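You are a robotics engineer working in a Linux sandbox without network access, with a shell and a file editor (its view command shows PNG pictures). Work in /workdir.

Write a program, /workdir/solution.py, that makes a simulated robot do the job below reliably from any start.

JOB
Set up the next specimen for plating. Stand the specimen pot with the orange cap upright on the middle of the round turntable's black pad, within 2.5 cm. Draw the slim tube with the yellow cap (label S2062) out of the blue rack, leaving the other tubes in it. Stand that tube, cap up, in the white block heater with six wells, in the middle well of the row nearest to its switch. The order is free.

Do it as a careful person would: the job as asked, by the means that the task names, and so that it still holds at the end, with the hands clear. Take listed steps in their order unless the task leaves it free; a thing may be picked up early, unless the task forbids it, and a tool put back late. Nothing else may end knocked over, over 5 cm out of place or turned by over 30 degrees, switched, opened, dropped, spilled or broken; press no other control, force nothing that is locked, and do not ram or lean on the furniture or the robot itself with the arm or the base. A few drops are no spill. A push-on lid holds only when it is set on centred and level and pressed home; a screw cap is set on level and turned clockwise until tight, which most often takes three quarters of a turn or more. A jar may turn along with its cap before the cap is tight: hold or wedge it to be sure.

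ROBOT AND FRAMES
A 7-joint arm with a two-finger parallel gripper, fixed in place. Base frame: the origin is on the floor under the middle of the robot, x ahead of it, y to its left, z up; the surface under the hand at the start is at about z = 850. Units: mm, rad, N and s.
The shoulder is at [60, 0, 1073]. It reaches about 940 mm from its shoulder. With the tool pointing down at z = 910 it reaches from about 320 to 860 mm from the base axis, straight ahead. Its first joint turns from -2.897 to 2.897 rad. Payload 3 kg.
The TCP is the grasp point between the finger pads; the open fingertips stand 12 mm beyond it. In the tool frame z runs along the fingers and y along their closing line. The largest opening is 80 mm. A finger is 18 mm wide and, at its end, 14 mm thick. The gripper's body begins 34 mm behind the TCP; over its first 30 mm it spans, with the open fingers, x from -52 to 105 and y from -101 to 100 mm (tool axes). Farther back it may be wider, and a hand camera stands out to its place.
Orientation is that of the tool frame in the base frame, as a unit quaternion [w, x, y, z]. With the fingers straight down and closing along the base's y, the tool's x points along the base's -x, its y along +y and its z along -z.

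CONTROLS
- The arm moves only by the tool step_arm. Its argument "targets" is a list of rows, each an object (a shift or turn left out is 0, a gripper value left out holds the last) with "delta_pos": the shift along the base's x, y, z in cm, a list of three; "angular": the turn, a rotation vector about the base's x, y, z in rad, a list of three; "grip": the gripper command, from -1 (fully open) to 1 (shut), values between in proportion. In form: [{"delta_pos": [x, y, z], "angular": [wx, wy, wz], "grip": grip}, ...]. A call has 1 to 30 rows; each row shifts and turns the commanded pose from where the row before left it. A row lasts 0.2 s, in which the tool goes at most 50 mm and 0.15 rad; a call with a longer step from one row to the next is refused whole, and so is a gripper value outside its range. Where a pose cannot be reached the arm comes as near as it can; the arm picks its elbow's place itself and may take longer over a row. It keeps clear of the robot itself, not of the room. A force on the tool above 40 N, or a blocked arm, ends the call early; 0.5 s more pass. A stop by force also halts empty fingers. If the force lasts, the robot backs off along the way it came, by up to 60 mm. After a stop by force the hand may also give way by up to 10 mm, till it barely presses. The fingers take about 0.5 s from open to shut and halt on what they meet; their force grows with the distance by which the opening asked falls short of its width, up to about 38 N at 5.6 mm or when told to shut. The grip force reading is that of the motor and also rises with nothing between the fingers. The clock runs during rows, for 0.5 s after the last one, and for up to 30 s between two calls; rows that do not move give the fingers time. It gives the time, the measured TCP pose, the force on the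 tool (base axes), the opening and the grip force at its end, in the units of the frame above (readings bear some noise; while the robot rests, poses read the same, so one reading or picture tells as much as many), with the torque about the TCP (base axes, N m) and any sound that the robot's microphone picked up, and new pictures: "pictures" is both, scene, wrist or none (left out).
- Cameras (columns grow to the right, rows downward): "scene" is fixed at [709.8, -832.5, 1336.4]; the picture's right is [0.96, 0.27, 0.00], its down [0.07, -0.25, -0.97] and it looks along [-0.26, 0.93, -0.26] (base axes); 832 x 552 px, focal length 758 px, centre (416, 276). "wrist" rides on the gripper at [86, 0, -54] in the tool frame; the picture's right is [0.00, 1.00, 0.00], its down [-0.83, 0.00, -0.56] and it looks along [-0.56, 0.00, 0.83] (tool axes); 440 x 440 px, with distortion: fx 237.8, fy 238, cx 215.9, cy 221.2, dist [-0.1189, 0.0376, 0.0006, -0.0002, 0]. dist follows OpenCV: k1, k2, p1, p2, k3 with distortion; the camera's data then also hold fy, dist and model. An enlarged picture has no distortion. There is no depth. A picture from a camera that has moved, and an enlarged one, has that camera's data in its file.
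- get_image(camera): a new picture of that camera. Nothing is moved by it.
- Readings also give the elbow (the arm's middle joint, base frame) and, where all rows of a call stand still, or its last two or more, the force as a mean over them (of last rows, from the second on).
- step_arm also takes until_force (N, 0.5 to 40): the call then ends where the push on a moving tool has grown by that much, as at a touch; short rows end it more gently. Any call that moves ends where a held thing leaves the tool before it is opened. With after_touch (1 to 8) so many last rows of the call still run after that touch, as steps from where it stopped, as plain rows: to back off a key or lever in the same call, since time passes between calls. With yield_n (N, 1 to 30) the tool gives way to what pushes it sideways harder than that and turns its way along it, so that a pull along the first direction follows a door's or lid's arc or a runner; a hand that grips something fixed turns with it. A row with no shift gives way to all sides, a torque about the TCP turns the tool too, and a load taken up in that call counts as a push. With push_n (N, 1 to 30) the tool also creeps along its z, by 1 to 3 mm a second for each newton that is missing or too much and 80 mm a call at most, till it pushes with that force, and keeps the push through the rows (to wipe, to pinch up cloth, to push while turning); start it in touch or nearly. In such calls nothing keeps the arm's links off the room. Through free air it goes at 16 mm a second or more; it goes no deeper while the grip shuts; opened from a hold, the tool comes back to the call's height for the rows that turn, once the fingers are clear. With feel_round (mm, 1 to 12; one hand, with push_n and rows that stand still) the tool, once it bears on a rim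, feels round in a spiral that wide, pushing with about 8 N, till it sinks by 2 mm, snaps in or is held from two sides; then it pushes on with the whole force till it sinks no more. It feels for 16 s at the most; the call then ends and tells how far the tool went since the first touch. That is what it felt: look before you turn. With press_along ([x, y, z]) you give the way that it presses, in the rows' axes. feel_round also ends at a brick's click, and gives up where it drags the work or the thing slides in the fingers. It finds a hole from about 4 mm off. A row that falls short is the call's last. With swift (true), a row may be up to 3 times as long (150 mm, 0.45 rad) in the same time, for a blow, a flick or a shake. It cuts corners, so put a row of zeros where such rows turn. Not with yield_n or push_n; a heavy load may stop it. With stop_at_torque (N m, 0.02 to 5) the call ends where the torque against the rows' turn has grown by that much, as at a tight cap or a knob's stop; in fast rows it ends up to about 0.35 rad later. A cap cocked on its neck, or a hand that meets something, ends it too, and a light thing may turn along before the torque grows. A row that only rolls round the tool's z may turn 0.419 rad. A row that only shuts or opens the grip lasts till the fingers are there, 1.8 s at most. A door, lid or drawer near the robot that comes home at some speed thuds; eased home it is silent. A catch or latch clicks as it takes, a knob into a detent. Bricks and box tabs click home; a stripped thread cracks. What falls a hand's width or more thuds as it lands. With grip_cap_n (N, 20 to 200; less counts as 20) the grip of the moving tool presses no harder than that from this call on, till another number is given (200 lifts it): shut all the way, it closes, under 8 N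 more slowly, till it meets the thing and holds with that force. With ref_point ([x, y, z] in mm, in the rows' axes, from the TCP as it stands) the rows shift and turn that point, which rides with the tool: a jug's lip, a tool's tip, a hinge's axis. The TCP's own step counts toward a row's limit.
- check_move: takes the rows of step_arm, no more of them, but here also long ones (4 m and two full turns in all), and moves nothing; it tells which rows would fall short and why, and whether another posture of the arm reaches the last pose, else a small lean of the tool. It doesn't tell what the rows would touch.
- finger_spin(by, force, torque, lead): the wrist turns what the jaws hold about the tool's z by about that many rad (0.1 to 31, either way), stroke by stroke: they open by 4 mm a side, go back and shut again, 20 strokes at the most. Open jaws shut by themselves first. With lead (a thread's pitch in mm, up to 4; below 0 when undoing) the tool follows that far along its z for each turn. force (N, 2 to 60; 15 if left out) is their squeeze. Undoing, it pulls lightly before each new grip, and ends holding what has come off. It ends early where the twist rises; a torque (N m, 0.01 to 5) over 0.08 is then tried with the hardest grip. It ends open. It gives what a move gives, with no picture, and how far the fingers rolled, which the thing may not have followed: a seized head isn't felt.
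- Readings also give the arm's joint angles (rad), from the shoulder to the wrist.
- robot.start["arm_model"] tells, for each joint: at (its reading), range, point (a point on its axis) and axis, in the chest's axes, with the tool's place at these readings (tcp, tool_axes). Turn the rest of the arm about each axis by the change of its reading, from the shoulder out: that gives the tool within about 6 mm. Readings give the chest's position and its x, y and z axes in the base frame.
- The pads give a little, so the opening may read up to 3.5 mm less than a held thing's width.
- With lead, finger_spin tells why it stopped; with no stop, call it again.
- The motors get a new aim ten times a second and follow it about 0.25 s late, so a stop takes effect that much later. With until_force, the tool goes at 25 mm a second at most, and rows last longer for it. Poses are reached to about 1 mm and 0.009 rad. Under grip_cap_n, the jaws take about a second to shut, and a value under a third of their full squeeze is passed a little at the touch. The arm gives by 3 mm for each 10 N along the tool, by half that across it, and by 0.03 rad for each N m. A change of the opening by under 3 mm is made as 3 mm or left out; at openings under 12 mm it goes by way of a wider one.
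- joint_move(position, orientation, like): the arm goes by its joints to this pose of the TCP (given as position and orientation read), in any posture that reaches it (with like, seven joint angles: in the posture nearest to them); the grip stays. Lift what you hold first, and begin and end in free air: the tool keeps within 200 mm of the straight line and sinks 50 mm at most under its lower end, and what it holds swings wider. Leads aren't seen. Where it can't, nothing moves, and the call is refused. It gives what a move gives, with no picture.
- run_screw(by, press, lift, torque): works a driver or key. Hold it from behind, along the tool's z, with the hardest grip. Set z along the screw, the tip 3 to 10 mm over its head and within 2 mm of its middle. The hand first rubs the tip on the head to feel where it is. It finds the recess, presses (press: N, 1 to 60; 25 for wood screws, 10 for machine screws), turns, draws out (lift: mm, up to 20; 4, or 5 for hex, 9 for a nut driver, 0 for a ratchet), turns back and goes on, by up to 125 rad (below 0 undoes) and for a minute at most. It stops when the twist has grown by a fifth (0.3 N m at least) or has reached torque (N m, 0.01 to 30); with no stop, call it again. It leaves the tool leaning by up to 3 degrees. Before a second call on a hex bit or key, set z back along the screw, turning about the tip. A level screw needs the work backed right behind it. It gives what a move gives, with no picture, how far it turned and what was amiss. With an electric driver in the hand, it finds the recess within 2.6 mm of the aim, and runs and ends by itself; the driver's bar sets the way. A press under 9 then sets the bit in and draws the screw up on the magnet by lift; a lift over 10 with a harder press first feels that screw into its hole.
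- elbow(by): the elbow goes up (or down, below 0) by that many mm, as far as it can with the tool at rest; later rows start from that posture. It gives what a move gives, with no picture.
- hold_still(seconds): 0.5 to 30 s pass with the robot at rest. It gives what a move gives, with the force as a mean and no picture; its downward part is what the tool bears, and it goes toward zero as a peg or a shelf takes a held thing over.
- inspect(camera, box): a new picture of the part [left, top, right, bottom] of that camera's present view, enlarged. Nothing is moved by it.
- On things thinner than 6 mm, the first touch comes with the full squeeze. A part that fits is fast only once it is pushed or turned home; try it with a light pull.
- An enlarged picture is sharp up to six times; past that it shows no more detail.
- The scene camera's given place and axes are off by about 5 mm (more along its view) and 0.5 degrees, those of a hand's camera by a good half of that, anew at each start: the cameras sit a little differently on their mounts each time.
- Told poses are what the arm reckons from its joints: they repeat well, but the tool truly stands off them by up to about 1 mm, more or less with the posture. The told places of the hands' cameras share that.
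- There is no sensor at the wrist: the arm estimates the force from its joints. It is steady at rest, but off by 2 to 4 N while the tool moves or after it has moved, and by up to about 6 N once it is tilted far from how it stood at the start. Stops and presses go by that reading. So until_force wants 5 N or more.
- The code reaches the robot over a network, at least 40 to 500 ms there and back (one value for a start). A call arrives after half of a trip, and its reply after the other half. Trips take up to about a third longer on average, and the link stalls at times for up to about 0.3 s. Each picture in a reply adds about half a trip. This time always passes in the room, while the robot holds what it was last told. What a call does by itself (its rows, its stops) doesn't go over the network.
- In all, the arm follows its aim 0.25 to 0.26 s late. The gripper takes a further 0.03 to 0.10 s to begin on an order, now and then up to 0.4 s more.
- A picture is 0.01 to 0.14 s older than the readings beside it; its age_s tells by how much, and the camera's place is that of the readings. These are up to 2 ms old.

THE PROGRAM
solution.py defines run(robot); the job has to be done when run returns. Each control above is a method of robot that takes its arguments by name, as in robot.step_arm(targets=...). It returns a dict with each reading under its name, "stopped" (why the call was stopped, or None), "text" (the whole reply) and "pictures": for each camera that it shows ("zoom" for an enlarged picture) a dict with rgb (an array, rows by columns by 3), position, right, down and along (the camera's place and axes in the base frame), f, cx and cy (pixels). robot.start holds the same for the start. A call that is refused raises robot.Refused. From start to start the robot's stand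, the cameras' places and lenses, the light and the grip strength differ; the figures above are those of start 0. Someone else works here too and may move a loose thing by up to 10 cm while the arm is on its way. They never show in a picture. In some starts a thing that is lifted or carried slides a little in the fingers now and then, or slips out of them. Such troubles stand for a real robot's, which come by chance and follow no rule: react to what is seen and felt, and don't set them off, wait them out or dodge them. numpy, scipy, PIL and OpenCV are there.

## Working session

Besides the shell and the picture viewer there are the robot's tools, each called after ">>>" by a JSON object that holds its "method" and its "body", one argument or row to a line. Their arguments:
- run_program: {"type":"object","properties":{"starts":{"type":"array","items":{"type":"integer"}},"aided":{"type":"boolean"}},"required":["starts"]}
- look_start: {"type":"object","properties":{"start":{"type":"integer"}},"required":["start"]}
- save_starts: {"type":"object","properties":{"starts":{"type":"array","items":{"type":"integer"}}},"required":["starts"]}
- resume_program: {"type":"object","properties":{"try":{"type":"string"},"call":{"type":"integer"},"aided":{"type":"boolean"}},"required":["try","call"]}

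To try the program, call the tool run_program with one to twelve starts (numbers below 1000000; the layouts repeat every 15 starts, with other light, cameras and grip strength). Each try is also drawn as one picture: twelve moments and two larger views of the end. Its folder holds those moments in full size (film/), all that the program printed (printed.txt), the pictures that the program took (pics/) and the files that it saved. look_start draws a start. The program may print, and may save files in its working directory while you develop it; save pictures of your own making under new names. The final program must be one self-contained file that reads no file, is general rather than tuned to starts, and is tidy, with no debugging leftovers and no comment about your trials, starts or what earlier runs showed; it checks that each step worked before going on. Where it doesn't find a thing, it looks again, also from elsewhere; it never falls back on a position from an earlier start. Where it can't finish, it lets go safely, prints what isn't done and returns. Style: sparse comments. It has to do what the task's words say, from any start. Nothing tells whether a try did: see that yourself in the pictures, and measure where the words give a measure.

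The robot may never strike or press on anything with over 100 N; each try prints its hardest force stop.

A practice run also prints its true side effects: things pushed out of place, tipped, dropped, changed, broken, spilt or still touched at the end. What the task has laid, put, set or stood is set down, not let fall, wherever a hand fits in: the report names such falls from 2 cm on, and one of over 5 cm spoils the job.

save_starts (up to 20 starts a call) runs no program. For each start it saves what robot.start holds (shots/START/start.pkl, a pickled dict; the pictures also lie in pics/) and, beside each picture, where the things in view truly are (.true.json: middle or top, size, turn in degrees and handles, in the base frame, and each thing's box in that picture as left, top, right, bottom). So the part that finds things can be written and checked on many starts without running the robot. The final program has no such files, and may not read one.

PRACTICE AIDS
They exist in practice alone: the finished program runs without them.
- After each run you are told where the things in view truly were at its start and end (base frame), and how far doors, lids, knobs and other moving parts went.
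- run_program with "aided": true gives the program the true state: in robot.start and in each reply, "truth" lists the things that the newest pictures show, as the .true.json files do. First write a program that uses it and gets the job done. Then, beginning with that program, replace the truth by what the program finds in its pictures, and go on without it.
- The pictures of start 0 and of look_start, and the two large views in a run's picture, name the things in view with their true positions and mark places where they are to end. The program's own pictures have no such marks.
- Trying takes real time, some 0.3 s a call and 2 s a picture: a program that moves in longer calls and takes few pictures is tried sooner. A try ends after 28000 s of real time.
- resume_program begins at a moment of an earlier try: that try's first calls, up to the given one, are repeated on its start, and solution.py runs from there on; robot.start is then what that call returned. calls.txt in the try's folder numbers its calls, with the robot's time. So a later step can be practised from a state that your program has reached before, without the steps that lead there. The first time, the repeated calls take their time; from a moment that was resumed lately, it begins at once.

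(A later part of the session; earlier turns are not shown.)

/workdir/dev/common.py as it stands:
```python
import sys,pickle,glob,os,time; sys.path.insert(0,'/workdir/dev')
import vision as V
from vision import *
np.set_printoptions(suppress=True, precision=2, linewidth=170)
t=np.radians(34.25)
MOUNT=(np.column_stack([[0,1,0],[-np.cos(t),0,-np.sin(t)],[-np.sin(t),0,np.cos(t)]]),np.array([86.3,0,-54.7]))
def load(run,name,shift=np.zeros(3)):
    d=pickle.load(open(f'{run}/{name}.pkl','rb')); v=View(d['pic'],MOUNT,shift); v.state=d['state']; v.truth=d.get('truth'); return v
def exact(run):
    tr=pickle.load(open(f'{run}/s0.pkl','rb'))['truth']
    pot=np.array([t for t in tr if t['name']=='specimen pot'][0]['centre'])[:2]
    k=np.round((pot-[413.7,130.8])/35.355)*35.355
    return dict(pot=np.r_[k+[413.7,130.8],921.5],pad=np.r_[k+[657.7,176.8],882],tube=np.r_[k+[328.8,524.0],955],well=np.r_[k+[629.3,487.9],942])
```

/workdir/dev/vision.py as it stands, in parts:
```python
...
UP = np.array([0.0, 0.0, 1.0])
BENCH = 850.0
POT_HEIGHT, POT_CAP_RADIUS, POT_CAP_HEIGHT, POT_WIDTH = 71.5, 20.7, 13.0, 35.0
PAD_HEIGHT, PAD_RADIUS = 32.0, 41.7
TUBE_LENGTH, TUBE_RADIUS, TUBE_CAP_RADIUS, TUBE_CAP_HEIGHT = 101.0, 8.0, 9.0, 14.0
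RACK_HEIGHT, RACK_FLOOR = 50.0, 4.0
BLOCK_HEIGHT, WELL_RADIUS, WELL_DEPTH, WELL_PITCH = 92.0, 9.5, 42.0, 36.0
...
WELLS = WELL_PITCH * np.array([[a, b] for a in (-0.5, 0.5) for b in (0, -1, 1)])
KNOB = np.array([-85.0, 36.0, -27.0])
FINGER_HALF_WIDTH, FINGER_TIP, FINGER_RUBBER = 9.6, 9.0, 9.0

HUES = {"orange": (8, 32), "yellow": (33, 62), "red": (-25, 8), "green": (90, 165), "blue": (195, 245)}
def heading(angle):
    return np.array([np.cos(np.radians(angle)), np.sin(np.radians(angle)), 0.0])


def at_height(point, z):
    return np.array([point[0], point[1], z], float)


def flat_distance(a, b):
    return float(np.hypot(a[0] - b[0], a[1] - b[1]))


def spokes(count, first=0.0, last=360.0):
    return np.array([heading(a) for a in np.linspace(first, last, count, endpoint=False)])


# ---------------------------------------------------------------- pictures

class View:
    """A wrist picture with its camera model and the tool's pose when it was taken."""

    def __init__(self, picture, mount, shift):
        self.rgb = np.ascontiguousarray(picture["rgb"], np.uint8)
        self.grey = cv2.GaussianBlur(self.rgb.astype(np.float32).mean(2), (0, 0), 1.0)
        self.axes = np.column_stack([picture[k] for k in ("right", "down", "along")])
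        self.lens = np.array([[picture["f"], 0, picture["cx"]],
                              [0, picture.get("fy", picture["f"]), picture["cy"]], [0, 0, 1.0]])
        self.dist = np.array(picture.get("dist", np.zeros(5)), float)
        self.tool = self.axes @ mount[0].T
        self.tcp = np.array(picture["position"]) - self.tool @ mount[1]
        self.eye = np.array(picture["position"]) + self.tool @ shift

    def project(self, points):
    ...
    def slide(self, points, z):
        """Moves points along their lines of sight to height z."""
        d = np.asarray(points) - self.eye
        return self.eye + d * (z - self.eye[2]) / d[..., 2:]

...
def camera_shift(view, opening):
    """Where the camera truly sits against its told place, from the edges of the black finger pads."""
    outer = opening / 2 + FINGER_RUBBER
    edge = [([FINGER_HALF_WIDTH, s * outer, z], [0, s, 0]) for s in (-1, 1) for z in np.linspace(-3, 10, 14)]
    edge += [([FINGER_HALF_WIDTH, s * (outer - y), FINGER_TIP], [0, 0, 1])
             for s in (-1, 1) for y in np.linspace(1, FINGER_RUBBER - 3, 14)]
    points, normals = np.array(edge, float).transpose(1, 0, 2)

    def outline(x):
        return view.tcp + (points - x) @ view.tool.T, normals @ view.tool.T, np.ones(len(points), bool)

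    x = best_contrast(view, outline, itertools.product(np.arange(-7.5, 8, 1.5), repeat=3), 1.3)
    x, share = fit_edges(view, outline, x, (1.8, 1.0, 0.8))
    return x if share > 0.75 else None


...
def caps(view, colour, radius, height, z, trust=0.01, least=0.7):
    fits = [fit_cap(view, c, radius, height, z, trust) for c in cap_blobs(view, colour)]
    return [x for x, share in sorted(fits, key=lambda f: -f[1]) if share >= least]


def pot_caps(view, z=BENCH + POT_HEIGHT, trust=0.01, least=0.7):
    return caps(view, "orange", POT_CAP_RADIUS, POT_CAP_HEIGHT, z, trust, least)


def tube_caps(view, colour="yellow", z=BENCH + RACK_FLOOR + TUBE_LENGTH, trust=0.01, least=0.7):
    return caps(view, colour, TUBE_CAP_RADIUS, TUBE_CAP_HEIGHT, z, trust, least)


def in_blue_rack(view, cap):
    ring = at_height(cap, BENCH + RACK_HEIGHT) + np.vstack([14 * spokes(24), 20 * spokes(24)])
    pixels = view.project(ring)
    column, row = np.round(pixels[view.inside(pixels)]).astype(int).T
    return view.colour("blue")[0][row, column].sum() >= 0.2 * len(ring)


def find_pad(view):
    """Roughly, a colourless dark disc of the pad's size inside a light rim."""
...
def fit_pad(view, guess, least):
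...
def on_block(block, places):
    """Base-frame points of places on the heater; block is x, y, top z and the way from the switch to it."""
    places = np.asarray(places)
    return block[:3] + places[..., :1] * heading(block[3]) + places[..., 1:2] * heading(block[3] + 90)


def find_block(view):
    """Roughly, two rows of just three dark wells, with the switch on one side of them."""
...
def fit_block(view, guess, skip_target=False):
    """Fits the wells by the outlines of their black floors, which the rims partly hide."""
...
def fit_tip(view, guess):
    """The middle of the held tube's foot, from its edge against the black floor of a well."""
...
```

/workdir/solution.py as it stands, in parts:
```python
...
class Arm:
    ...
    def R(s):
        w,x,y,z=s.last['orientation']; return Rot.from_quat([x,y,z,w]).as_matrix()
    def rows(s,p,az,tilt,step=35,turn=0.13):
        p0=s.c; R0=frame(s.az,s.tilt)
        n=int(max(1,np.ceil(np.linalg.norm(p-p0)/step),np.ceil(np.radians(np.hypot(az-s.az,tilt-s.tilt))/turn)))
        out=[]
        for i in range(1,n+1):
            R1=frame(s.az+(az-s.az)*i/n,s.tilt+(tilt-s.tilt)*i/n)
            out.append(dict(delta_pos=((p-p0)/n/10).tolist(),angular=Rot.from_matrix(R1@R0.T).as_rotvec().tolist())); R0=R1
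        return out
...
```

```bash
cd /workdir; python3 - <<'E'
s=open('dev/vision.py').read()
s=s.replace('''FINGER_HALF_WIDTH, FINGER_TIP, FINGER_RUBBER = 9.6, 9.0, 9.0
''','''# In the tool frame: the corner of a finger's rubber pad (y from its face), and the camera's told place.
RUBBER_CORNER = np.array([9.6, 9.0, 9.0])
CAMERA_PLACE = np.array([86.3, 0.0, -54.7])
CAMERA_AXES = Rotation.from_euler("zy", [90, -34.25], degrees=True).as_matrix()
''')
s=s.replace("def __init__(self, picture, mount, shift):","def __init__(self, picture, shift):")
s=s.replace("self.axes @ mount[0].T","self.axes @ CAMERA_AXES.T").replace("self.tool @ mount[1]","self.tool @ CAMERA_PLACE")
s=s.replace('''    outer = opening / 2 + FINGER_RUBBER
    edge = [([FINGER_HALF_WIDTH, s * outer, z], [0, s, 0]) for s in (-1, 1) for z in np.linspace(-3, 10, 14)]
    edge += [([FINGER_HALF_WIDTH, s * (outer - y), FINGER_TIP], [0, 0, 1])
             for s in (-1, 1) for y in np.linspace(1, FINGER_RUBBER - 3, 14)]
''','''    side, outer, tip = RUBBER_CORNER + [0, opening / 2, 0]
    edge = [([side, s * outer, tip - z], [0, s, 0]) for s in (-1, 1) for z in np.linspace(1, 12, 14)]
    edge += [([side, s * (outer - y), tip], [0, 0, 1]) for s in (-1, 1) for y in np.linspace(1, 6, 14)]
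''')
open('dev/vision.py','w').write(s)
s=open('dev/common.py').read().replace("View(d['pic'],MOUNT,shift)","View(d['pic'],shift)")
open('dev/common.py','w').write(s)
E
python3 - <<'E'
import sys; sys.path.insert(0,'/workdir/dev')
from common import *
print(CAMERA_AXES-MOUNT[0])
for s in [0,3,4,5,6,7,8,9,10,11,12,13]:
    f=load(f'/workdir/runs/005_start{s}','f80'); print(s,camera_shift(f,f.state['opening']))
E
cat > dev/motion.py <<'E'


def held_cap(view, axis):
    """The top of the yellow cap between the fingers; axis is a point on the upright line it can slide along."""
    for cap in tube_caps(view, z=axis[2], trust=20, least=0.45):
        if np.linalg.norm(cap - axis) < 25:
            level = view.eye[2] + (cap - view.eye)[2] * flat_distance(axis, view.eye) / flat_distance(cap, view.eye)
            return view.slide(cap, level)
    return None


def nearest(points, place, within):
    close = [p for p in points if flat_distance(p, place) < within]
    return min(close, key=lambda p: flat_distance(p, place), default=None)


# ---------------------------------------------------------------- arm

class Trouble(Exception):
    """A step did not go as it should."""


def frame(azimuth, tilt):
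    """Tool axes with the camera on the side of azimuth and the fingers leaning that way by tilt."""
    c, s = np.cos(np.radians(tilt)), np.sin(np.radians(tilt))
    x, z = c * heading(azimuth) + s * UP, s * heading(azimuth) - c * UP
    return np.column_stack([x, np.cross(z, x), z])


def turn_between(a, b):
    return Rotation.from_matrix(b @ a.T).as_rotvec()


def bearing(point):
    return float(np.degrees(np.arctan2(point[1] - SHOULDER[1], point[0] - SHOULDER[0])))


def clearest_azimuth(grasp, azimuths, tilt, opening, others, radius):
    """The first of the azimuths that keeps the fingers well clear of other caps on the way down."""
    fingers = np.array([[x, s * (opening / 2 + y * np.interp(z, (-34, -6), (2, 1))), z]
                        for x in (-9, 9) for s in (-1, 1) for y in (0, 7, 14) for z in range(-33, 13, 3)])

    def clearance(azimuth):
        points = grasp + fingers @ frame(azimuth, tilt).T
        gaps = [np.hypot(np.maximum(np.linalg.norm((points - cap)[:, :2], axis=1) - radius, 0),
                         np.maximum(points[:, 2] - cap[2], 0)).min() for cap in others]
        return min(gaps + [0.8 * radius])

    return max(azimuths, key=clearance)


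class Arm:
    """Moves by absolute poses: keeps track of the commanded pose, which the rows shift."""

    def __init__(self, robot):
        self.robot, self.state = robot, robot.start
        self.shift = None
        self.first_view = View(robot.start["pictures"]["wrist"], np.zeros(3))
        self.aim, self.turn = self.first_view.tcp, self.first_view.tool

    def reading(self):
        w, x, y, z = self.state["orientation"]
        return np.array(self.state["position"], float), Rotation.from_quat([x, y, z, w]).as_matrix()

    def angles(self):
        """Azimuth and tilt; the azimuth counts on through the wrist's range."""
        least = bearing(self.aim) + 45
        azimuth = np.degrees(np.arctan2(self.turn[0, 1], -self.turn[1, 1]))
        return least + (azimuth - least) % 360, np.degrees(np.arctan2(self.turn[2, 0], -self.turn[2, 2]))

    def rows(self, position, azimuth, tilt, step):
        first, last = np.array(self.angles()), np.array([azimuth, tilt])
        count = int(max(np.linalg.norm(position - self.aim) / step, np.linalg.norm(last - first) / 7)) + 1
        skew = turn_between(frame(*first), self.turn)
        turns = [Rotation.from_rotvec((1 - k) * skew).as_matrix() @ frame(*(first + k * (last - first)))
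                 for k in np.linspace(0, 1, count + 1)]
        shift = ((position - self.aim) / count / 10).tolist()
        return [{"delta_pos": shift, "angular": turn_between(a, b).tolist()} for a, b in zip(turns, turns[1:])]

    def arrive(self, position, turn):
        reached, turned = self.reading()
        missed = np.linalg.norm(reached - position) > 8 or np.linalg.norm(turn_between(turn, turned)) > 0.06
        self.aim, self.turn = (reached, turned) if missed or self.state["stopped"] else (position, turn)
        if missed and not self.state["stopped"]:
            raise Trouble("the arm fell short of its aim")
        return not self.state["stopped"]

    def feel(self, position, azimuth=None, tilt=None, step=5.0, **options):
        """A straight move; False where it was stopped on the way."""
        azimuth, tilt = (now if asked is None else asked for now, asked in zip(self.angles(), (azimuth, tilt)))
        rows = self.rows(position, azimuth, tilt, step)
        for first in range(0, len(rows), 30):
            self.state = self.robot.step_arm(targets=rows[first:first + 30], **options)
            if self.state["stopped"]:
                break
        return self.arrive(position, frame(azimuth, tilt))

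    def move(self, position, azimuth=None, tilt=None, step=35.0):
        if not self.feel(position, azimuth, tilt, step):
            raise Trouble(f"a move was stopped: {self.state['stopped']}")

    def lower(self, z, step):
        """Goes straight down to z or to a touch; True at a touch."""
        return not self.feel(at_height(self.aim, z), step=step, until_force=TOUCH)

    def rise(self, z, step=35.0):
        if self.aim[2] < z - 1:
            self.move(at_height(self.aim, z), step=step)

    def reaches(self, position, azimuth, tilt):
        row = {"delta_pos": ((position - self.aim) / 10).tolist(),
               "angular": turn_between(self.turn, frame(azimuth, tilt)).tolist()}
        return "would fall short" not in self.robot.check_move(targets=[row])

    def jump(self, position, azimuth, tilt):
        """A move by the joints, which leaves the elbow up over the arm; False where it is out of reach."""
        way = bearing(position)
        like = np.radians([way, 25, 0, 100, 0, 55 - tilt, way + 180 - azimuth])
        x, y, z, w = Rotation.from_matrix(frame(azimuth, tilt)).as_quat()
        try:
            self.state = self.robot.joint_move(position=position.tolist(), orientation=[w, x, y, z],
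                                               like=like.tolist())
        except self.robot.Refused:
            return False
        if not self.arrive(position, frame(azimuth, tilt)):
            raise Trouble(f"a move was stopped: {self.state['stopped']}")
        return True

    def grip(self, opening):
        self.state = self.robot.step_arm(targets=[{"grip": 1 - opening / 40}, {}])
        return self.state["opening"]

    def look(self, centre=None, radius=0.0):
        """A wrist picture, enlarged to a ball of that radius if its centre is given."""
        if centre is None:
            picture = self.robot.get_image(camera="wrist")["pictures"]["wrist"]
        else:
            first, local = self.first_view, (centre - self.aim) @ self.turn
            size = min(first.grey.shape)
            half = int(np.clip(first.lens[0, 0] * radius / np.linalg.norm(local - CAMERA_PLACE), 40, size // 2))
            middle = np.clip(first.project(first.tcp + first.tool @ local), half, size - half).astype(int)
            box = np.concatenate([middle - half, middle + half]).tolist()
            picture = self.robot.inspect(camera="wrist", box=box)["pictures"]["zoom"]
        view = View(picture, np.zeros(3) if self.shift is None else self.shift)
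        self.aim = self.aim + 0.6 * (view.tcp - self.aim)
        return view

    def calibrate(self):
        if self.shift is None:
            self.shift = camera_shift(self.look(self.aim, 60), self.state["opening"])


# ---------------------------------------------------------------- the job

class Job:
    def __init__(self, arm):
        self.arm = arm
        self.places = {}
        self.origin = None

    def note(self, view, name):
        """Updates the rough place of a thing if the picture shows it."""
        finders = {"pot": lambda: next(iter(pot_caps(view)), None),
                   "tube": lambda: next((cap for cap in tube_caps(view) if in_blue_rack(view, cap)), None),
                   "pad": lambda: find_pad(view),
                   "block": lambda: find_block(view)}
        place = finders[name]()
        if place is not None:
            self.places[name] = place
        return place

    def look_down(self, place, eye_height):
        """Takes the camera above a place, on the far side of the hand; None if that is out of reach."""
        self.arm.rise(LOW_FLIGHT)
        azimuth = bearing(place) + 360
        for tilt in range(TUBE_TILT, 56, 4):
            if self.arm.jump(at_height(place, eye_height) - frame(azimuth, tilt) @ CAMERA_PLACE, azimuth, tilt):
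                self.arm.calibrate()
                return self.arm.look()
        return None

    def sightings(self, name):
        """Rough places of a thing: where it was last seen, then from a sweep over the bench."""
        if name in self.places:
            yield self.places.pop(name)
        now = bearing(self.arm.aim)
        for radius, bearings in SWEEP:
            for way in sorted(bearings, key=lambda b: abs(b - now)):
                view = self.look_down(SHOULDER + radius * heading(way), BENCH + 440)
                if view is not None:
                    for other in {"pot", "tube", "pad", "block"} - set(self.places):
                        self.note(view, other)
                if name in self.places:
                    yield self.places.pop(name)

    def find(self, name):
        """Finds a thing and confirms it from right above."""
        for place in self.sightings(name):
            for _ in range(3):
                view = self.look_down(place, BENCH + 400)
                seen = None if view is None else self.note(view, name)
                if seen is not None and name == "block" and flat_distance(seen, place) < 40:
                    seen = fit_block(self.arm.look(seen[:3], 80), seen)
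                if seen is None:
                    self.places.pop(name, None)
                    break
                if flat_distance(seen, place) < 40:
                    self.places[name] = seen
                    return seen
                place = seen
        raise Trouble(f"the {name} was not found")

    def recheck(self, name, find_caps, cap, radius, within):
        seen = nearest(find_caps(self.arm.look(cap, radius)), cap, within)
        if seen is None:
            raise Trouble(f"the {name} is not where it was seen")
        self.places[name] = seen
        return seen

    def check_hold(self, name, width):
        if not width - 4 < self.arm.state["opening"] < width + 7:
            self.origin = None
            raise Trouble(f"the {name} is not in the fingers")

    def let_go(self, width, stays):
        """Opens round a thing that stands, and leaves only once it is seen to stay behind."""
        arm = self.arm
        arm.grip(width + 6)
        self.origin = None
        arm.grip(width + 16)
        start = arm.aim
        arm.move(start + 8 * UP, step=8)
        if not stays():
            raise Trouble("the thing did not stay where it was set")

    def stand_tube(self):
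        arm = self.arm
        block = self.find("block")
        well = on_block(block, WELLS[0])
        if self.tube_is_seated(well):
            return
        azimuth = bearing(well) + 360
        carry = max(block[2], BENCH + RACK_FLOOR + TUBE_LENGTH) + TUBE_LENGTH + 15
        tilt = next((t for t in range(TUBE_TILT, 56, 3) if arm.reaches(at_height(well, carry + 10), azimuth, t)), None)
        if tilt is None:
            raise Trouble("the heater is out of reach")
        self.take_tube(tilt)
        arm.rise(carry, step=20)
        self.check_hold("tube", 2 * TUBE_CAP_RADIUS)
        arm.move(at_height(well, carry), azimuth, tilt, step=30)
        self.seat_tube(block)

    def tube_is_seated(self, well):
        top = well + (TUBE_LENGTH - WELL_DEPTH) * UP
        return nearest(tube_caps(self.arm.look(top, 30), z=top[2], least=0.6), top, 8) is not None

    def take_tube(self, tilt):
        arm = self.arm
        cap = self.find("tube")
        if arm.shift is None:
            raise Trouble("the fingers could not be made out in the pictures")
        view = arm.look(cap, 75)
        others = [c for colour in ("red", "green", "orange") for c in tube_caps(view, colour, least=0.5)]
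        choices = bearing(cap) + 360 + np.array(sorted(range(-80, 21, 2), key=abs))
        azimuth = clearest_azimuth(cap - TUBE_GRIP * UP, choices, tilt, TUBE_OPENING, others, TUBE_CAP_RADIUS)
        offset = heading(azimuth) - TUBE_GRIP * UP
        arm.grip(TUBE_OPENING)
        arm.move(cap + offset + 110 * UP, azimuth, tilt)
        for height, within in ((60, 25), (24, 12)):
            cap = self.recheck("tube", tube_caps, cap, 45, within)
            arm.move(cap + offset + height * UP, step=20)
        cap = self.recheck("tube", tube_caps, cap, 30, 4)
        arm.move(at_height(cap + offset, arm.aim[2]))
        if arm.lower(cap[2] + offset[2], 4):
            raise Trouble("the fingers met something on the way to the tube")
        self.recheck("tube", lambda v: tube_caps(v, least=0.55), cap, 25, 3.5)
        arm.grip(0)
        self.origin = (arm.aim, *arm.angles())
        self.check_hold("tube", 2 * TUBE_CAP_RADIUS)

    def sight_well(self, block):
        """Measures the block, and the tube's cap from the tool, in one picture."""
        arm = self.arm
        self.check_hold("tube", 2 * TUBE_CAP_RADIUS)
        view = arm.look(block[:3] - 25 * heading(arm.angles()[0]), 95)
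        block = fit_block(view, block, skip_target=True)
        if block is None:
            raise Trouble("the heater is not where it was seen")
        cap = held_cap(view, view.tcp - heading(arm.angles()[0]) + TUBE_GRIP * UP)
        if cap is None:
            raise Trouble("the tube's cap is not seen in the fingers")
        self.places["block"] = block
        return view, block, cap

    def line_up(self, block):
        """Brings the tube's foot just above the well; returns the block and the foot from the tool."""
        arm = self.arm
        ahead = heading(arm.angles()[0])
        view, block, cap = self.sight_well(block)
        foot = cap - TUBE_LENGTH * UP - view.tcp
        miss = -1.5 * ahead
        for _ in range(5):
            arm.move(on_block(block, WELLS[0]) + miss + 8 * UP - foot, step=12)
            view, block, cap = self.sight_well(block)
            tip = fit_tip(view, at_height(view.tcp + foot, cap[2] - TUBE_LENGTH))
            if tip is None:
                miss = miss - 2 * ahead
                continue
            foot, miss = tip - view.tcp, np.zeros(3)
            if flat_distance(tip, on_block(block, WELLS[0])) < 0.6:
                break
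        return block, foot

    def seat_tube(self, block):
        arm = self.arm
        for nudge in np.vstack([np.zeros((2, 3)), 1.8 * spokes(4, arm.angles()[0], arm.angles()[0] + 360)]):
            block, foot = self.line_up(block)
            well = on_block(block, WELLS[0])
            rim, floor = well[2] - foot[2], well[2] - foot[2] - WELL_DEPTH
            arm.move(at_height(well + nudge - foot, arm.aim[2]))
            arm.lower(rim - 5, 1.5) or arm.lower(floor + 6, 4) or arm.lower(floor - 6, 1.5)
            if arm.aim[2] < floor + 8:
                self.let_go(2 * TUBE_CAP_RADIUS, lambda: self.tube_is_seated(well))
                arm.rise(arm.aim[2] + 50, step=20)
                if not self.tube_is_seated(well):
                    raise Trouble("the tube does not stand in its well")
                return
            arm.rise(rim + 10, step=10)
        raise Trouble("the tube would not go into the well")

    def stand_pot(self):
        arm = self.arm
        pad = self.find("pad")
        if self.pot_stands(pad, 12):
            return
        self.take_pot()
        carry = BENCH + PAD_HEIGHT + POT_GRIP + 60
        arm.rise(carry, step=20)
        self.check_hold("pot", POT_WIDTH)
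        arm.move(at_height(pad, carry), bearing(pad) + 180, 0, step=30)
        for height in (25, None):
            self.check_hold("pot", POT_WIDTH)
            view = arm.look()
            pad = fit_pad(view, pad, 0.45)
            if pad is None:
                raise Trouble("the pad is not where it was seen")
            if height is not None:
                arm.move(pad + (POT_GRIP + height) * UP, step=15)
        self.places["pad"] = pad
        arm.move(at_height(pad, arm.aim[2]))
        if not arm.lower(pad[2] + POT_GRIP - 6, 2):
            raise Trouble("the pot did not touch down")
        self.let_go(2 * POT_CAP_RADIUS, lambda: self.pot_stands(pad, 12))
        arm.rise(arm.aim[2] + 70, step=20)
        if not self.pot_stands(pad, 12):
            raise Trouble("the pot does not stand on the pad")

    def pot_stands(self, pad, within):
        top = pad + POT_HEIGHT * UP
        return nearest(pot_caps(self.arm.look(), top[2], least=0.5), top, within) is not None

    def take_pot(self):
        arm = self.arm
        cap = self.places["pot"] if "pot" in self.places else self.find("pot")
        arm.rise(LOW_FLIGHT)
        if not arm.jump(at_height(cap, BENCH + 300), bearing(cap) + 180, 0):
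            raise Trouble("the pot is out of reach")
        arm.grip(POT_OPENING)
        arm.move(cap + 130 * UP)
        view = arm.look()
        cap = self.note(view, "pot")
        if cap is None:
            del self.places["pot"]
            raise Trouble("the pot is not where it was seen")
        others = caps(view, "yellow", POT_CAP_RADIUS, POT_CAP_HEIGHT, cap[2], least=0.5)
        grip = (POT_GRIP - POT_HEIGHT) * UP
        choices = bearing(cap) + 180 + np.array(sorted(range(-90, 91, 10), key=abs))
        azimuth = clearest_azimuth(cap + grip, choices, 0, POT_OPENING, others, POT_CAP_RADIUS)
        arm.move(cap + 70 * UP, azimuth)
        cap = self.recheck("pot", pot_caps, cap, 60, 25)
        arm.move(cap + 20 * UP, step=20)
        cap = self.recheck("pot", pot_caps, cap, 50, 6)
        arm.move(at_height(cap, arm.aim[2]))
        if arm.lower(cap[2] + grip[2], 5):
            raise Trouble("the fingers met something on the way to the pot")
        arm.grip(0)
        self.origin = (arm.aim, *arm.angles())
        self.check_hold("pot", POT_WIDTH)

    def clear_hand(self):
        """Sets back what is still held, opens and rises."""
        arm = self.arm
        if self.origin is not None and arm.state["opening"] > 5:
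            position, azimuth, tilt = self.origin
            arm.rise(position[2] + 115, step=20)
            arm.move(position + 115 * UP, azimuth, tilt)
            arm.lower(position[2] - 3, 3)
            arm.grip(arm.state["opening"] + 14)
        self.origin = None
        arm.rise(LOW_FLIGHT, step=25)
        arm.grip(80)


def run(robot):
    job = Job(Arm(robot))
    steps = {"the tube in the heater": job.stand_tube, "the pot on the turntable": job.stand_pot}
    for name, step in list(steps.items()):
        for _ in range(5):
            try:
                step()
                del steps[name]
                break
            except (Trouble, robot.Refused) as trouble:
                print(f"{name}: {trouble}")
            finally:
                job.clear_hand()
    print("Not done: " + ", ".join(steps) if steps else "Done.")
E
python3 - <<'E'
s=open('/workdir/dev/vision.py').read()
s=s.replace('''
HUES =''','''SHOULDER = np.array([60.0, 0.0, 1073.0])

TUBE_TILT, TUBE_GRIP, TUBE_OPENING = 36, 3.0, 28.0  # grip: below the cap's top
POT_GRIP, POT_OPENING = 43.0, 64.0  # grip: above the foot
TOUCH = 6.0  # N
LOW_FLIGHT = BENCH + 220
SWEEP = [(530, (15, 45, 75)), (380, (10, 45, 80)), (680, (10, 35, 60)), (530, (-15, 105))]  # radius, bearings

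HUES =''')
open('/workdir/dev/vision.py','w').write(s)
E
cat > dev/wrap.py <<'E'


# ======== development wrapper ========
import pickle as _pk, functools as _ft, traceback as _tb
np.set_printoptions(suppress=True, precision=1, linewidth=200)
_log = open("log.txt", "w"); _n = [0]
def _say(*a): print(*a, file=_log, flush=True)
def _fmt(v):
    if isinstance(v, (list, tuple)): return "[" + ",".join(_fmt(x) for x in v) + "]"
    if isinstance(v, float): return f"{v:.1f}"
    if isinstance(v, View): return f"<view {getattr(v,'n','')}>"
    if callable(v) or isinstance(v, (Job, Arm)): return ""
    return " ".join(str(v).split())
def _trace(f, name):
    @_ft.wraps(f)
    def g(*a, **k):
        r = f(*a, **k); _say("   ", name, _fmt(a), "->", _fmt(r)); return r
    return g
for _k in _TRACE: globals()[_k] = _trace(globals()[_k], _k)
_look = Arm.look
def _look2(self, *a):
    v = _look(self, *a); v.n = _n[0]; _say(f"  view {v.n} tcp {v.tcp} aim-tcp {self.aim - v.tcp}"); return v
Arm.look = _look2
class _Proxy:
    def __init__(s, r): s.r = r; s.start = r.start; s.Refused = r.Refused; s.last = r.start
    def __getattr__(s, k):
        def call(**kw):
            try: o = getattr(s.r, k)(**kw)
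            except s.Refused as e: _say(k, "REFUSED", str(e)[:200]); raise
            if k in ("get_image", "inspect"):
                _n[0] += 1; pic = list(o["pictures"].values())[0]
                ok, jpg = cv2.imencode(".png", pic["rgb"])
                _pk.dump(dict(pic=pic, state={a: b for a, b in s.last.items() if a not in ("pictures", "arm_model")}, truth=o.get("truth")), open(f"v{_n[0]:03d}.pkl", "wb"))
            elif k == "check_move": _say(k, o["text"][:100].replace("\n", " "))
            else:
                s.last = o; rows = kw.get("targets", [])
                _say(f"{o['t']:.1f} {k} n={len(rows)} {'grip %.2f' % rows[0]['grip'] if rows and 'grip' in rows[0] else ''} p={o['position']} F={o['contact_force']} op={o['opening']}/{o['finger_force']} q={np.round(o['joint angles'],1).tolist()}", ("STOP " + str(o["stopped"])) if o["stopped"] else "", o.get("sound", "") or "", [l for l in o["text"].split("\n") if "sound" in l or "heard" in l] or "")
            return o
        return call
_run = run
_print = print
def print(*a, **k):
    if "file" not in k: _say("PRINT", *a)
    _print(*a, **k)
def run(robot):
    try: _run(_Proxy(robot))
    except Exception: _say(_tb.format_exc()); raise
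E
cat > dev/build.sh <<'E'
#!/bin/bash
cd /workdir
cat dev/vision.py dev/motion.py > dev/program.py
if [ "$1" = final ]; then cp dev/program.py solution.py
else (cat dev/program.py; echo '_TRACE=["camera_shift","caps","find_pad","fit_pad","find_block","fit_block","fit_tip","held_cap","clearest_azimuth"]'; cat dev/wrap.py; [ -n "$1" ] && cat "$1") > solution.py; fi
python3 -m pyflakes dev/program.py 2>/dev/null; python3 -c "import ast;ast.parse(open('solution.py').read())"
E
chmod +x dev/build.sh; dev/build.sh; wc -l solution.py
```

```text
[[ 0.  0.  0.]
 [-0.  0.  0.]
 [ 0.  0. -0.]]
0 [-2.07 -1.52  1.87]
3 [ 3.1   2.64 -6.48]
4 [ 2.02 -0.77  0.07]
5 [1.36 2.89 2.1 ]
6 [ 2.07  0.96 -0.58]
7 [ 2.24 -3.29 -1.02]
8 [-3.93  0.56  2.73]
9 None
10 [ 3.87 -0.95 -3.22]
11 [ 0.55 -4.3   0.49]
12 [-2.64  1.12  2.56]
13 [-1.66 -0.74  5.46]
811 solution.py
```

>>> {"method": "run_program", "body": {
  "starts": [4]
}}

```text
start 4: the program ran to its end; ended at 100 s after 72 calls; force stops 0; side effects: none; picture: runs/007_start4/film.png
truly, at the start (base frame, mm): specimen pot middle [449.0, 237.0, 884.0], turned 135.0 degrees; turntable's pad top [693.0, 283.0, 882.0], turned 135.0 degrees; sample tube middle [364.0, 630.0, 903.0], turned -32.0 degrees; block heater's middle front well top [665.0, 594.0, 900.0], turned 135.0 degrees; pot cap middle [555.0, 131.0, 915.0], turned 135.0 degrees; specimen pot middle [555.0, 131.0, 884.0], turned 135.0 degrees; pot cap middle [449.0, 237.0, 915.0], turned 135.0 degrees
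truly, at the end (base frame, mm): specimen pot middle [693.0, 283.0, 916.0], turned 128.0 degrees; turntable's pad top [693.0, 283.0, 882.0], turned 135.0 degrees; sample tube middle [665.0, 594.0, 949.0], turned 12.0 degrees; block heater's middle front well top [665.0, 594.0, 900.0], turned 135.0 degrees; pot cap middle [693.0, 283.0, 947.0], turned 128.0 degrees; wire loop middle [784.0, 179.0, 960.0], turned 135.0 degrees; turntable disc middle [693.0, 283.0, 877.0], turned to 0.2 degrees (shut 0.0, open 360.0); plate turntable middle [693.0, 283.0, 860.0], turned -45.0 degrees; steriliser switch middle [767.0, 385.0, 897.0], turned to 0.0 degrees (shut 0.0, open 90.0); wire loop middle [816.0, 148.0, 960.0], turned 135.0 degrees; petri dish lid middle [594.0, 382.0, 861.0], turned -45.0 degrees; loop stand middle [795.0, 159.0, 872.0], turned -45.0 degrees; pot cap middle [555.0, 131.0, 915.0], turned 135.0 degrees; blood agar dish middle [594.0, 382.0, 857.0], turned -45.0 degrees; loop steriliser middle [813.0, 417.0, 936.0], turned -45.0 degrees; specimen pot middle [555.0, 131.0, 884.0], turned 135.0 degrees
truly, parts that move: turntable disc turns from 0 (shut) to 360 (open) degrees: 0 at the start, 0 to 0.2 on the way, 0.2 at the end; block heater switch turns from 0 (shut) to 90 (open) degrees: 0 at the start, 0 to 0 on the way, 0 at the end; mixer cup slides from 0 (shut) to 4 (open) mm: -0 at the start, -0 to -0 on the way, -0 at the end; steriliser switch turns from 0 (shut) to 90 (open) degrees: 0 at the start, 0 to 0 on the way, 0 at the end; vortex mixer switch turns from 0 (shut) to 90 (open) degrees: 0 at the start, 0 to 0 on the way, 0 at the end
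Done.
```

```bash
cd /workdir; cut -c1-230 runs/007_start4/log.txt
```

```text
4.8 joint_move n=0  p=[535.4, 127.6, 1195.1] F=[-2.4, -2.5, 2.3] op=80.0/0.0 q=[0.4, -0.5, -0.1, 2.5, -0.1, 0.5, -3.1]   
  view 1 tcp [ 536.2  127.1 1195. ] aim-tcp [-0.3  0.1  0. ]
    camera_shift [<view 1>,80.0] -> [ 2. -0.8 0.1]
  view 2 tcp [ 536.2  127.  1195. ] aim-tcp [-0.1  0.1  0. ]
    caps [<view 2>,orange,20.7,13.0,921.5,0.0,0.7] -> [[450.5 238.5 921.5]]
    fit_pad [<view 2>,[693.9 284.6 882. ],0.7] -> [694.4 284.8 882. ]
    find_pad [<view 2>] -> [694.4 284.8 882. ]
    caps [<view 2>,yellow,9.0,14.0,955.0,0.0,0.7] -> []
    find_block [<view 2>] -> None
9.1 joint_move n=0  p=[407.6, 348.3, 1195.2] F=[1.2, -0.8, 0.5] op=80.0/0.0 q=[0.9, -0.5, -0.2, 2.5, -0.2, 0.5, -3.0]   
  view 3 tcp [ 408.1  348.1 1195.5] aim-tcp [ 0.   0.  -0.2]
    caps [<view 3>,yellow,9.0,14.0,955.0,0.0,0.7] -> [[364.7 632.1 955. ]]
    find_block [<view 3>] -> [679.6 610.5 942. 45. ]
13.8 joint_move n=0  p=[652.7, 584.3, 1154.6] F=[-1.3, -1.0, 1.5] op=80.0/0.1 q=[0.6, 0.6, 0.2, 1.2, -0.2, 0.7, -3.1]   
  view 4 tcp [ 653.3  583.9 1155.1] aim-tcp [-0.2  0.1 -0. ]
    find_block [<view 4>] -> [675.8 609. 942. 48. ]
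  view 5 tcp [ 653.2  583.8 1155.1] aim-tcp [-0.1  0.  -0. ]
    fit_block [<view 5>,[675.8 609. 942. 48. ]] -> [677.3 607.7 940.8 44.9]
  view 6 tcp [ 653.2  583.9 1155. ] aim-tcp [-0.  0.  0.]
    caps [<view 6>,yellow,9.0,14.0,999.8,0.0,0.6] -> []
check_move every row is in reach
18.6 joint_move n=0  p=[348.3, 597.9, 1155.1] F=[-1.0, -1.9, -0.2] op=80.0/0.0 q=[0.8, 0.0, 0.3, 2.0, -0.0, 0.4, -3.1]   
  view 7 tcp [ 348.8  598.1 1155.1] aim-tcp [-0.2  0.  -0. ]
    caps [<view 7>,yellow,9.0,14.0,955.0,0.0,0.7] -> [[363.6 631.4 955. ]]
  view 8 tcp [ 348.9  598.1 1155.1] aim-tcp [-0.1  0.  -0. ]
    caps [<view 8>,red,9.0,14.0,955.0,0.0,0.5] -> [[338.2 605.3 955. ],[338.4 656.4 955. ]]
    caps [<view 8>,green,9.0,14.0,955.0,0.0,0.5] -> [[363.8 579.9 955. ],[416.1 578.5 955. ]]
    caps [<view 8>,orange,9.0,14.0,955.0,0.0,0.5] -> []
    clearest_azimuth [[363.6 631.4 952. ],[424.3 422.3 426.3 420.3 428.3 418.3 430.3 416.3 432.3 414.3 434.3 412.3 436.3 410.3 438.3 408.3 440.3 406.3 442.3 404.3 444.3 402.3 400.3 398.3 396.3 394.3 392.3 390.3 388.3 386.3 384.3 3
21.0 step_arm n=2 grip 0.30 p=[348.6, 598.0, 1155.1] F=[-0.7, -2.0, -0.1] op=28.2/0.0 q=[0.8, 0.0, 0.3, 2.0, -0.0, 0.4, -3.1]   
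23.7 step_arm n=10  p=[364.3, 631.1, 1062.6] F=[-2.1, -0.7, 1.7] op=28.2/0.0 q=[1.1, 0.4, 0.2, 1.7, -0.8, 1.0, -1.5]   
  view 9 tcp [ 364.8  630.9 1062.4] aim-tcp [-0.1  0.2 -0.2]
    caps [<view 9>,yellow,9.0,14.0,955.0,0.0,0.7] -> [[364.3 630.8 955. ]]
25.5 step_arm n=3  p=[364.9, 631.3, 1012.5] F=[-1.7, -0.7, 1.6] op=28.2/0.0 q=[1.1, 0.4, 0.1, 1.7, -0.8, 1.0, -1.4]   
  view 10 tcp [ 365.6  630.8 1012.4] aim-tcp [-0.1 -0.  -0.2]
    caps [<view 10>,yellow,9.0,14.0,955.0,0.0,0.7] -> [[364.5 630.3 955. ]]
27.3 step_arm n=2  p=[365.1, 630.8, 975.3] F=[-0.4, -0.5, 0.0] op=28.2/0.1 q=[1.1, 0.5, 0.1, 1.7, -0.9, 0.9, -1.4]   
  view 11 tcp [365.9 630.4 975.4] aim-tcp [-0.2 -0.   0.2]
    caps [<view 11>,yellow,9.0,14.0,955.0,0.0,0.7] -> [[364.5 630.2 955. ]]
28.7 step_arm n=1  p=[364.8, 630.0, 975.7] F=[-1.1, -0.3, 2.0] op=28.2/0.0 q=[1.1, 0.5, 0.1, 1.7, -0.9, 0.9, -1.4]   
30.6 step_arm n=6  p=[364.6, 630.0, 952.2] F=[-2.6, -2.5, 4.2] op=28.2/0.1 q=[1.1, 0.5, 0.1, 1.7, -0.9, 0.9, -1.3]   
  view 12 tcp [365.4 629.6 952.2] aim-tcp [ 0.   0.2 -0.1]
    caps [<view 12>,yellow,9.0,14.0,955.0,0.0,0.6] -> [[364.8 629.8 955. ]]
32.4 step_arm n=2 grip 1.00 p=[364.7, 629.9, 952.4] F=[-2.5, -2.6, 4.1] op=17.6/37.1 q=[1.1, 0.5, 0.1, 1.7, -0.9, 0.9, -1.3]   
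34.5 step_arm n=6  p=[364.2, 630.0, 1071.2] F=[-0.3, -1.3, 0.5] op=17.6/37.3 q=[1.1, 0.4, 0.2, 1.7, -0.8, 1.0, -1.5]   
37.5 step_arm n=11  p=[662.9, 595.4, 1071.7] F=[0.9, -0.5, 1.2] op=17.6/36.9 q=[0.5, 0.8, 0.4, 1.2, -0.4, 0.6, -2.9]   
  view 13 tcp [ 664.6  594.4 1071.2] aim-tcp [-0.   0.2 -0.1]
    fit_block [<view 13>,[677.3 607.7 940.8 44.9]] -> [677.5 607.8 941.5 44.9]
    caps [<view 13>,yellow,9.0,14.0,1074.2,20,0.5] -> [[ 663.6 593.4 1072. ]]
    held_cap [<view 13>,[ 663.9 593.7 1074.2]] -> [ 663.9 593.7 1073.1]
39.2 step_arm n=2  p=[663.4, 595.1, 1048.2] F=[-0.6, -2.2, 1.8] op=17.6/36.7 q=[0.5, 0.8, 0.4, 1.3, -0.5, 0.5, -2.9]   
  view 14 tcp [ 664.   595.1 1048.6] aim-tcp [ 0.1 -0.2 -0. ]
    fit_block [<view 14>,[677.5 607.8 941.5 44.9]] -> [677.5 607.8 941.6 44.8]
    caps [<view 14>,yellow,9.0,14.0,1051.6,20,0.5] -> [[ 663. 594.2 1049.7]]
    held_cap [<view 14>,[ 663.3 594.4 1051.6]] -> [ 663.2 594.5 1050.6]
    fit_tip [<view 14>,[663.3 594.4 949.6]] -> [662.2 595. 949.6]
40.7 step_arm n=1  p=[665.7, 595.6, 1048.1] F=[-1.0, -1.0, 0.5] op=17.6/37.2 q=[0.5, 0.8, 0.4, 1.2, -0.5, 0.6, -2.9]   
  view 15 tcp [ 666.2  595.5 1048.4] aim-tcp [ 0.1 -0.1  0.1]
    fit_block [<view 15>,[677.5 607.8 941.6 44.8]] -> [677.5 607.8 941.6 44.9]
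    caps [<view 15>,yellow,9.0,14.0,1051.4,20,0.5] -> [[ 665.2 594.5 1049.3]]
    held_cap [<view 15>,[ 665.5 594.8 1051.4]] -> [ 665.5 594.8 1050.3]
    fit_tip [<view 15>,[664.4 595.4 949.3]] -> [664.5 595.4 949.3]
42.2 step_arm n=1  p=[665.7, 595.5, 1048.3] F=[-1.1, -0.9, 0.4] op=17.6/36.3 q=[0.5, 0.8, 0.4, 1.2, -0.5, 0.6, -2.9]   
44.8 step_arm n=9  p=[666.0, 595.4, 1036.1] F=[-1.1, -0.8, 0.0] op=17.6/36.8 q=[0.5, 0.8, 0.4, 1.3, -0.5, 0.5, -2.9]   
47.2 step_arm n=8  p=[666.1, 595.0, 1005.0] F=[-1.8, -2.0, 0.9] op=17.6/36.8 q=[0.5, 0.8, 0.4, 1.3, -0.5, 0.5, -2.9]   
49.7 step_arm n=9  p=[666.0, 595.3, 998.3] F=[-0.6, -0.6, 2.4] op=17.6/37.2 q=[0.5, 0.8, 0.4, 1.3, -0.5, 0.5, -2.9] STOP stopped in row 9: the force on the tool changed by as much as was asked; the commanded pose now lies on the r
51.1 step_arm n=2 grip 0.40 p=[666.0, 595.4, 998.4] F=[-0.8, -0.8, 1.4] op=23.5/0.1 q=[0.5, 0.8, 0.4, 1.3, -0.5, 0.5, -2.9]   
52.5 step_arm n=2 grip 0.15 p=[666.0, 595.4, 998.4] F=[-0.7, -0.8, 1.4] op=33.5/0.1 q=[0.5, 0.8, 0.4, 1.3, -0.5, 0.5, -2.9]   
53.6 step_arm n=2  p=[666.2, 594.9, 1006.1] F=[1.3, -2.8, -0.5] op=33.5/0.0 q=[0.5, 0.8, 0.4, 1.3, -0.5, 0.5, -2.9]   
  view 16 tcp [ 666.7  594.9 1006.4] aim-tcp [-0.3  0.2 -0. ]
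    caps [<view 16>,yellow,9.0,14.0,1000.6,0.0,0.6] -> [[ 665.3 594.7 1000.6]]
55.4 step_arm n=3  p=[666.3, 595.0, 1056.0] F=[-0.6, -2.0, -1.3] op=33.5/0.0 q=[0.5, 0.8, 0.4, 1.2, -0.5, 0.6, -2.9]   
  view 17 tcp [ 666.7  595.2 1056.6] aim-tcp [-0.1 -0.  -0.1]
    caps [<view 17>,yellow,9.0,14.0,1000.6,0.0,0.6] -> [[ 665.3 594.9 1000.6]]
56.8 step_arm n=1  p=[666.1, 595.3, 1069.0] F=[-0.8, 0.5, 0.0] op=33.5/0.0 q=[0.5, 0.8, 0.4, 1.2, -0.5, 0.6, -2.9]   
58.4 step_arm n=2 grip -1.00 p=[666.2, 595.1, 1069.9] F=[-1.1, -1.2, 1.5] op=79.7/0.1 q=[0.5, 0.8, 0.4, 1.2, -0.5, 0.6, -2.9]   
60.8 joint_move n=0  p=[659.7, 269.2, 1154.7] F=[-0.2, -2.4, 0.2] op=79.7/0.0 q=[0.0, 0.0, 0.4, 2.1, -0.0, 0.4, -3.1]   
  view 18 tcp [ 660.6  269.2 1154.7] aim-tcp [-0.3  0.1  0.1]
    fit_pad [<view 18>,[692.5 285. 882. ],0.7] -> [693.8 284.8 882. ]
    find_pad [<view 18>] -> [693.8 284.8 882. ]
  view 19 tcp [ 660.7  269.3 1154.6] aim-tcp [-0.1 -0.   0.1]
    caps [<view 19>,orange,20.7,13.0,953.5,0.0,0.5] -> [[469.7 243.5 953.5]]
66.9 joint_move n=0  p=[450.7, 238.7, 1150.1] F=[-0.1, 2.8, 2.0] op=79.7/0.1 q=[0.5, -0.3, 0.0, 2.2, 0.0, 1.3, -0.0]   
68.3 step_arm n=2 grip -0.60 p=[450.7, 238.7, 1150.0] F=[0.0, 2.8, 1.9] op=63.7/0.1 q=[0.5, -0.3, 0.0, 2.2, 0.0, 1.3, -0.0]   
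69.7 step_arm n=3  p=[450.3, 238.3, 1052.3] F=[1.6, 1.0, 0.4] op=63.7/0.1 q=[0.5, -0.2, 0.0, 2.4, 0.0, 1.0, -0.0]   
  view 20 tcp [ 450.9  237.6 1051.9] aim-tcp [-0.2  0.4 -0.1]
    caps [<view 20>,orange,20.7,13.0,921.5,0.0,0.7] -> [[449.3 236. 921.5]]
    caps [<view 20>,yellow,20.7,13.0,921.5] -> [[554.4 130. 921.5]]
    clearest_azimuth [[449.3 236. 893. ],[211.2 201.2 221.2 191.2 231.2 181.2 241.2 171.2 251.2 161.2 261.2 151.2 271.2 141.2 281.2 131.2 291.2 121.2 301.2],0,64.0,[[554.4 130. 921.5]],20.7] -> 211.2
71.3 step_arm n=2  p=[449.0, 236.2, 991.3] F=[0.1, 0.1, 0.0] op=63.7/0.1 q=[0.5, -0.2, 0.0, 2.5, 0.0, 0.8, -0.0]   
  view 21 tcp [449.3 236.  991.1] aim-tcp [ 0.  -0.   0.2]
    caps [<view 21>,orange,20.7,13.0,921.5,0.0,0.7] -> [[448.6 236.2 921.5]]
73.1 step_arm n=3  p=[448.4, 236.7, 941.3] F=[-0.4, 0.6, 0.5] op=63.7/0.0 q=[0.5, -0.1, 0.0, 2.5, 0.0, 0.7, -0.0]   
  view 22 tcp [449.  235.9 941.8] aim-tcp [-0.2  0.1 -0.1]
    caps [<view 22>,orange,20.7,13.0,921.5,0.0,0.7] -> [[448.8 236. 921.5]]
74.5 step_arm n=1  p=[448.4, 236.7, 941.6] F=[0.0, 1.2, 0.5] op=63.7/0.0 q=[0.5, -0.1, 0.0, 2.5, 0.0, 0.7, -0.0]   
77.3 step_arm n=10  p=[448.6, 237.0, 893.3] F=[-1.2, -0.5, 0.5] op=63.7/0.1 q=[0.5, 0.0, 0.0, 2.5, -0.0, 0.6, 0.0]   
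78.7 step_arm n=2 grip 1.00 p=[448.5, 237.1, 892.5] F=[-0.4, 0.8, 1.1] op=33.7/37.5 q=[0.5, 0.0, 0.0, 2.5, -0.0, 0.6, 0.0]   
80.4 step_arm n=5  p=[448.7, 237.3, 984.1] F=[0.1, -2.2, -0.4] op=33.7/36.5 q=[0.5, -0.2, 0.1, 2.5, 0.0, 0.8, -0.0]   
83.0 step_arm n=9  p=[693.7, 285.8, 985.0] F=[-1.0, -3.4, -0.3] op=33.7/36.8 q=[0.5, 0.5, -0.0, 1.5, 0.0, 1.1, -0.0]   
  view 23 tcp [694.  285.3 985.1] aim-tcp [-0.1 -0.2 -0. ]
    fit_pad [<view 23>,[693.8 284.8 882. ],0.5] -> [692.9 282.6 882. ]
84.8 step_arm n=3  p=[692.5, 283.3, 949.4] F=[0.3, -0.5, -0.9] op=33.7/36.6 q=[0.5, 0.6, -0.0, 1.6, 0.0, 1.0, -0.0]   
  view 24 tcp [693.  282.5 949.7] aim-tcp [-0.   0.   0.1]
    fit_pad [<view 24>,[692.9 282.6 882. ],0.5] -> [692.7 282.3 882. ]
86.2 step_arm n=1  p=[692.5, 283.2, 949.6] F=[0.3, -0.5, -1.2] op=33.7/37.0 q=[0.5, 0.6, -0.0, 1.6, 0.0, 1.0, -0.0]   
90.3 step_arm n=16  p=[692.4, 282.9, 924.1] F=[0.5, -0.8, 0.7] op=33.5/36.6 q=[0.5, 0.6, -0.0, 1.6, 0.0, 1.0, -0.0] STOP stopped in row 16: the force on the tool changed by as much as was asked; the commanded pose now lies on the 
91.6 step_arm n=2 grip -0.19 p=[692.4, 282.9, 924.1] F=[0.7, -0.7, 0.2] op=47.6/0.1 q=[0.5, 0.6, -0.0, 1.6, 0.0, 1.0, -0.0]   
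92.8 step_arm n=2 grip -0.44 p=[692.4, 282.9, 924.1] F=[0.7, -0.7, 0.2] op=57.6/0.0 q=[0.5, 0.6, -0.0, 1.6, 0.0, 1.0, -0.0]   
94.0 step_arm n=2  p=[692.4, 283.0, 931.7] F=[-0.8, -0.6, -0.6] op=57.6/0.0 q=[0.5, 0.6, -0.0, 1.6, 0.0, 1.0, -0.0]   
  view 25 tcp [692.9 282.8 931.9] aim-tcp [-0.2  0.1  0.1]
    caps [<view 25>,orange,20.7,13.0,953.5,0.0,0.5] -> [[692.6 282.6 953.5]]
96.0 step_arm n=4  p=[691.8, 283.3, 1001.3] F=[-0.9, -1.6, 0.2] op=57.6/0.1 q=[0.5, 0.5, -0.0, 1.5, 0.0, 1.1, -0.0]   
  view 26 tcp [ 692.5  282.9 1002.1] aim-tcp [ 0.1 -0.  -0.1]
    caps [<view 26>,orange,20.7,13.0,953.5,0.0,0.5] -> [[692.6 282.5 953.5]]
97.8 step_arm n=3  p=[692.0, 283.1, 1069.5] F=[-0.5, 0.2, 0.1] op=57.6/0.0 q=[0.4, 0.5, -0.0, 1.4, 0.0, 1.2, -0.0]   
99.4 step_arm n=2 grip -1.00 p=[692.1, 283.0, 1069.6] F=[-0.3, 0.1, 0.3] op=79.6/0.0 q=[0.4, 0.5, -0.0, 1.4, 0.0, 1.2, -0.0]   
PRINT Done.
```

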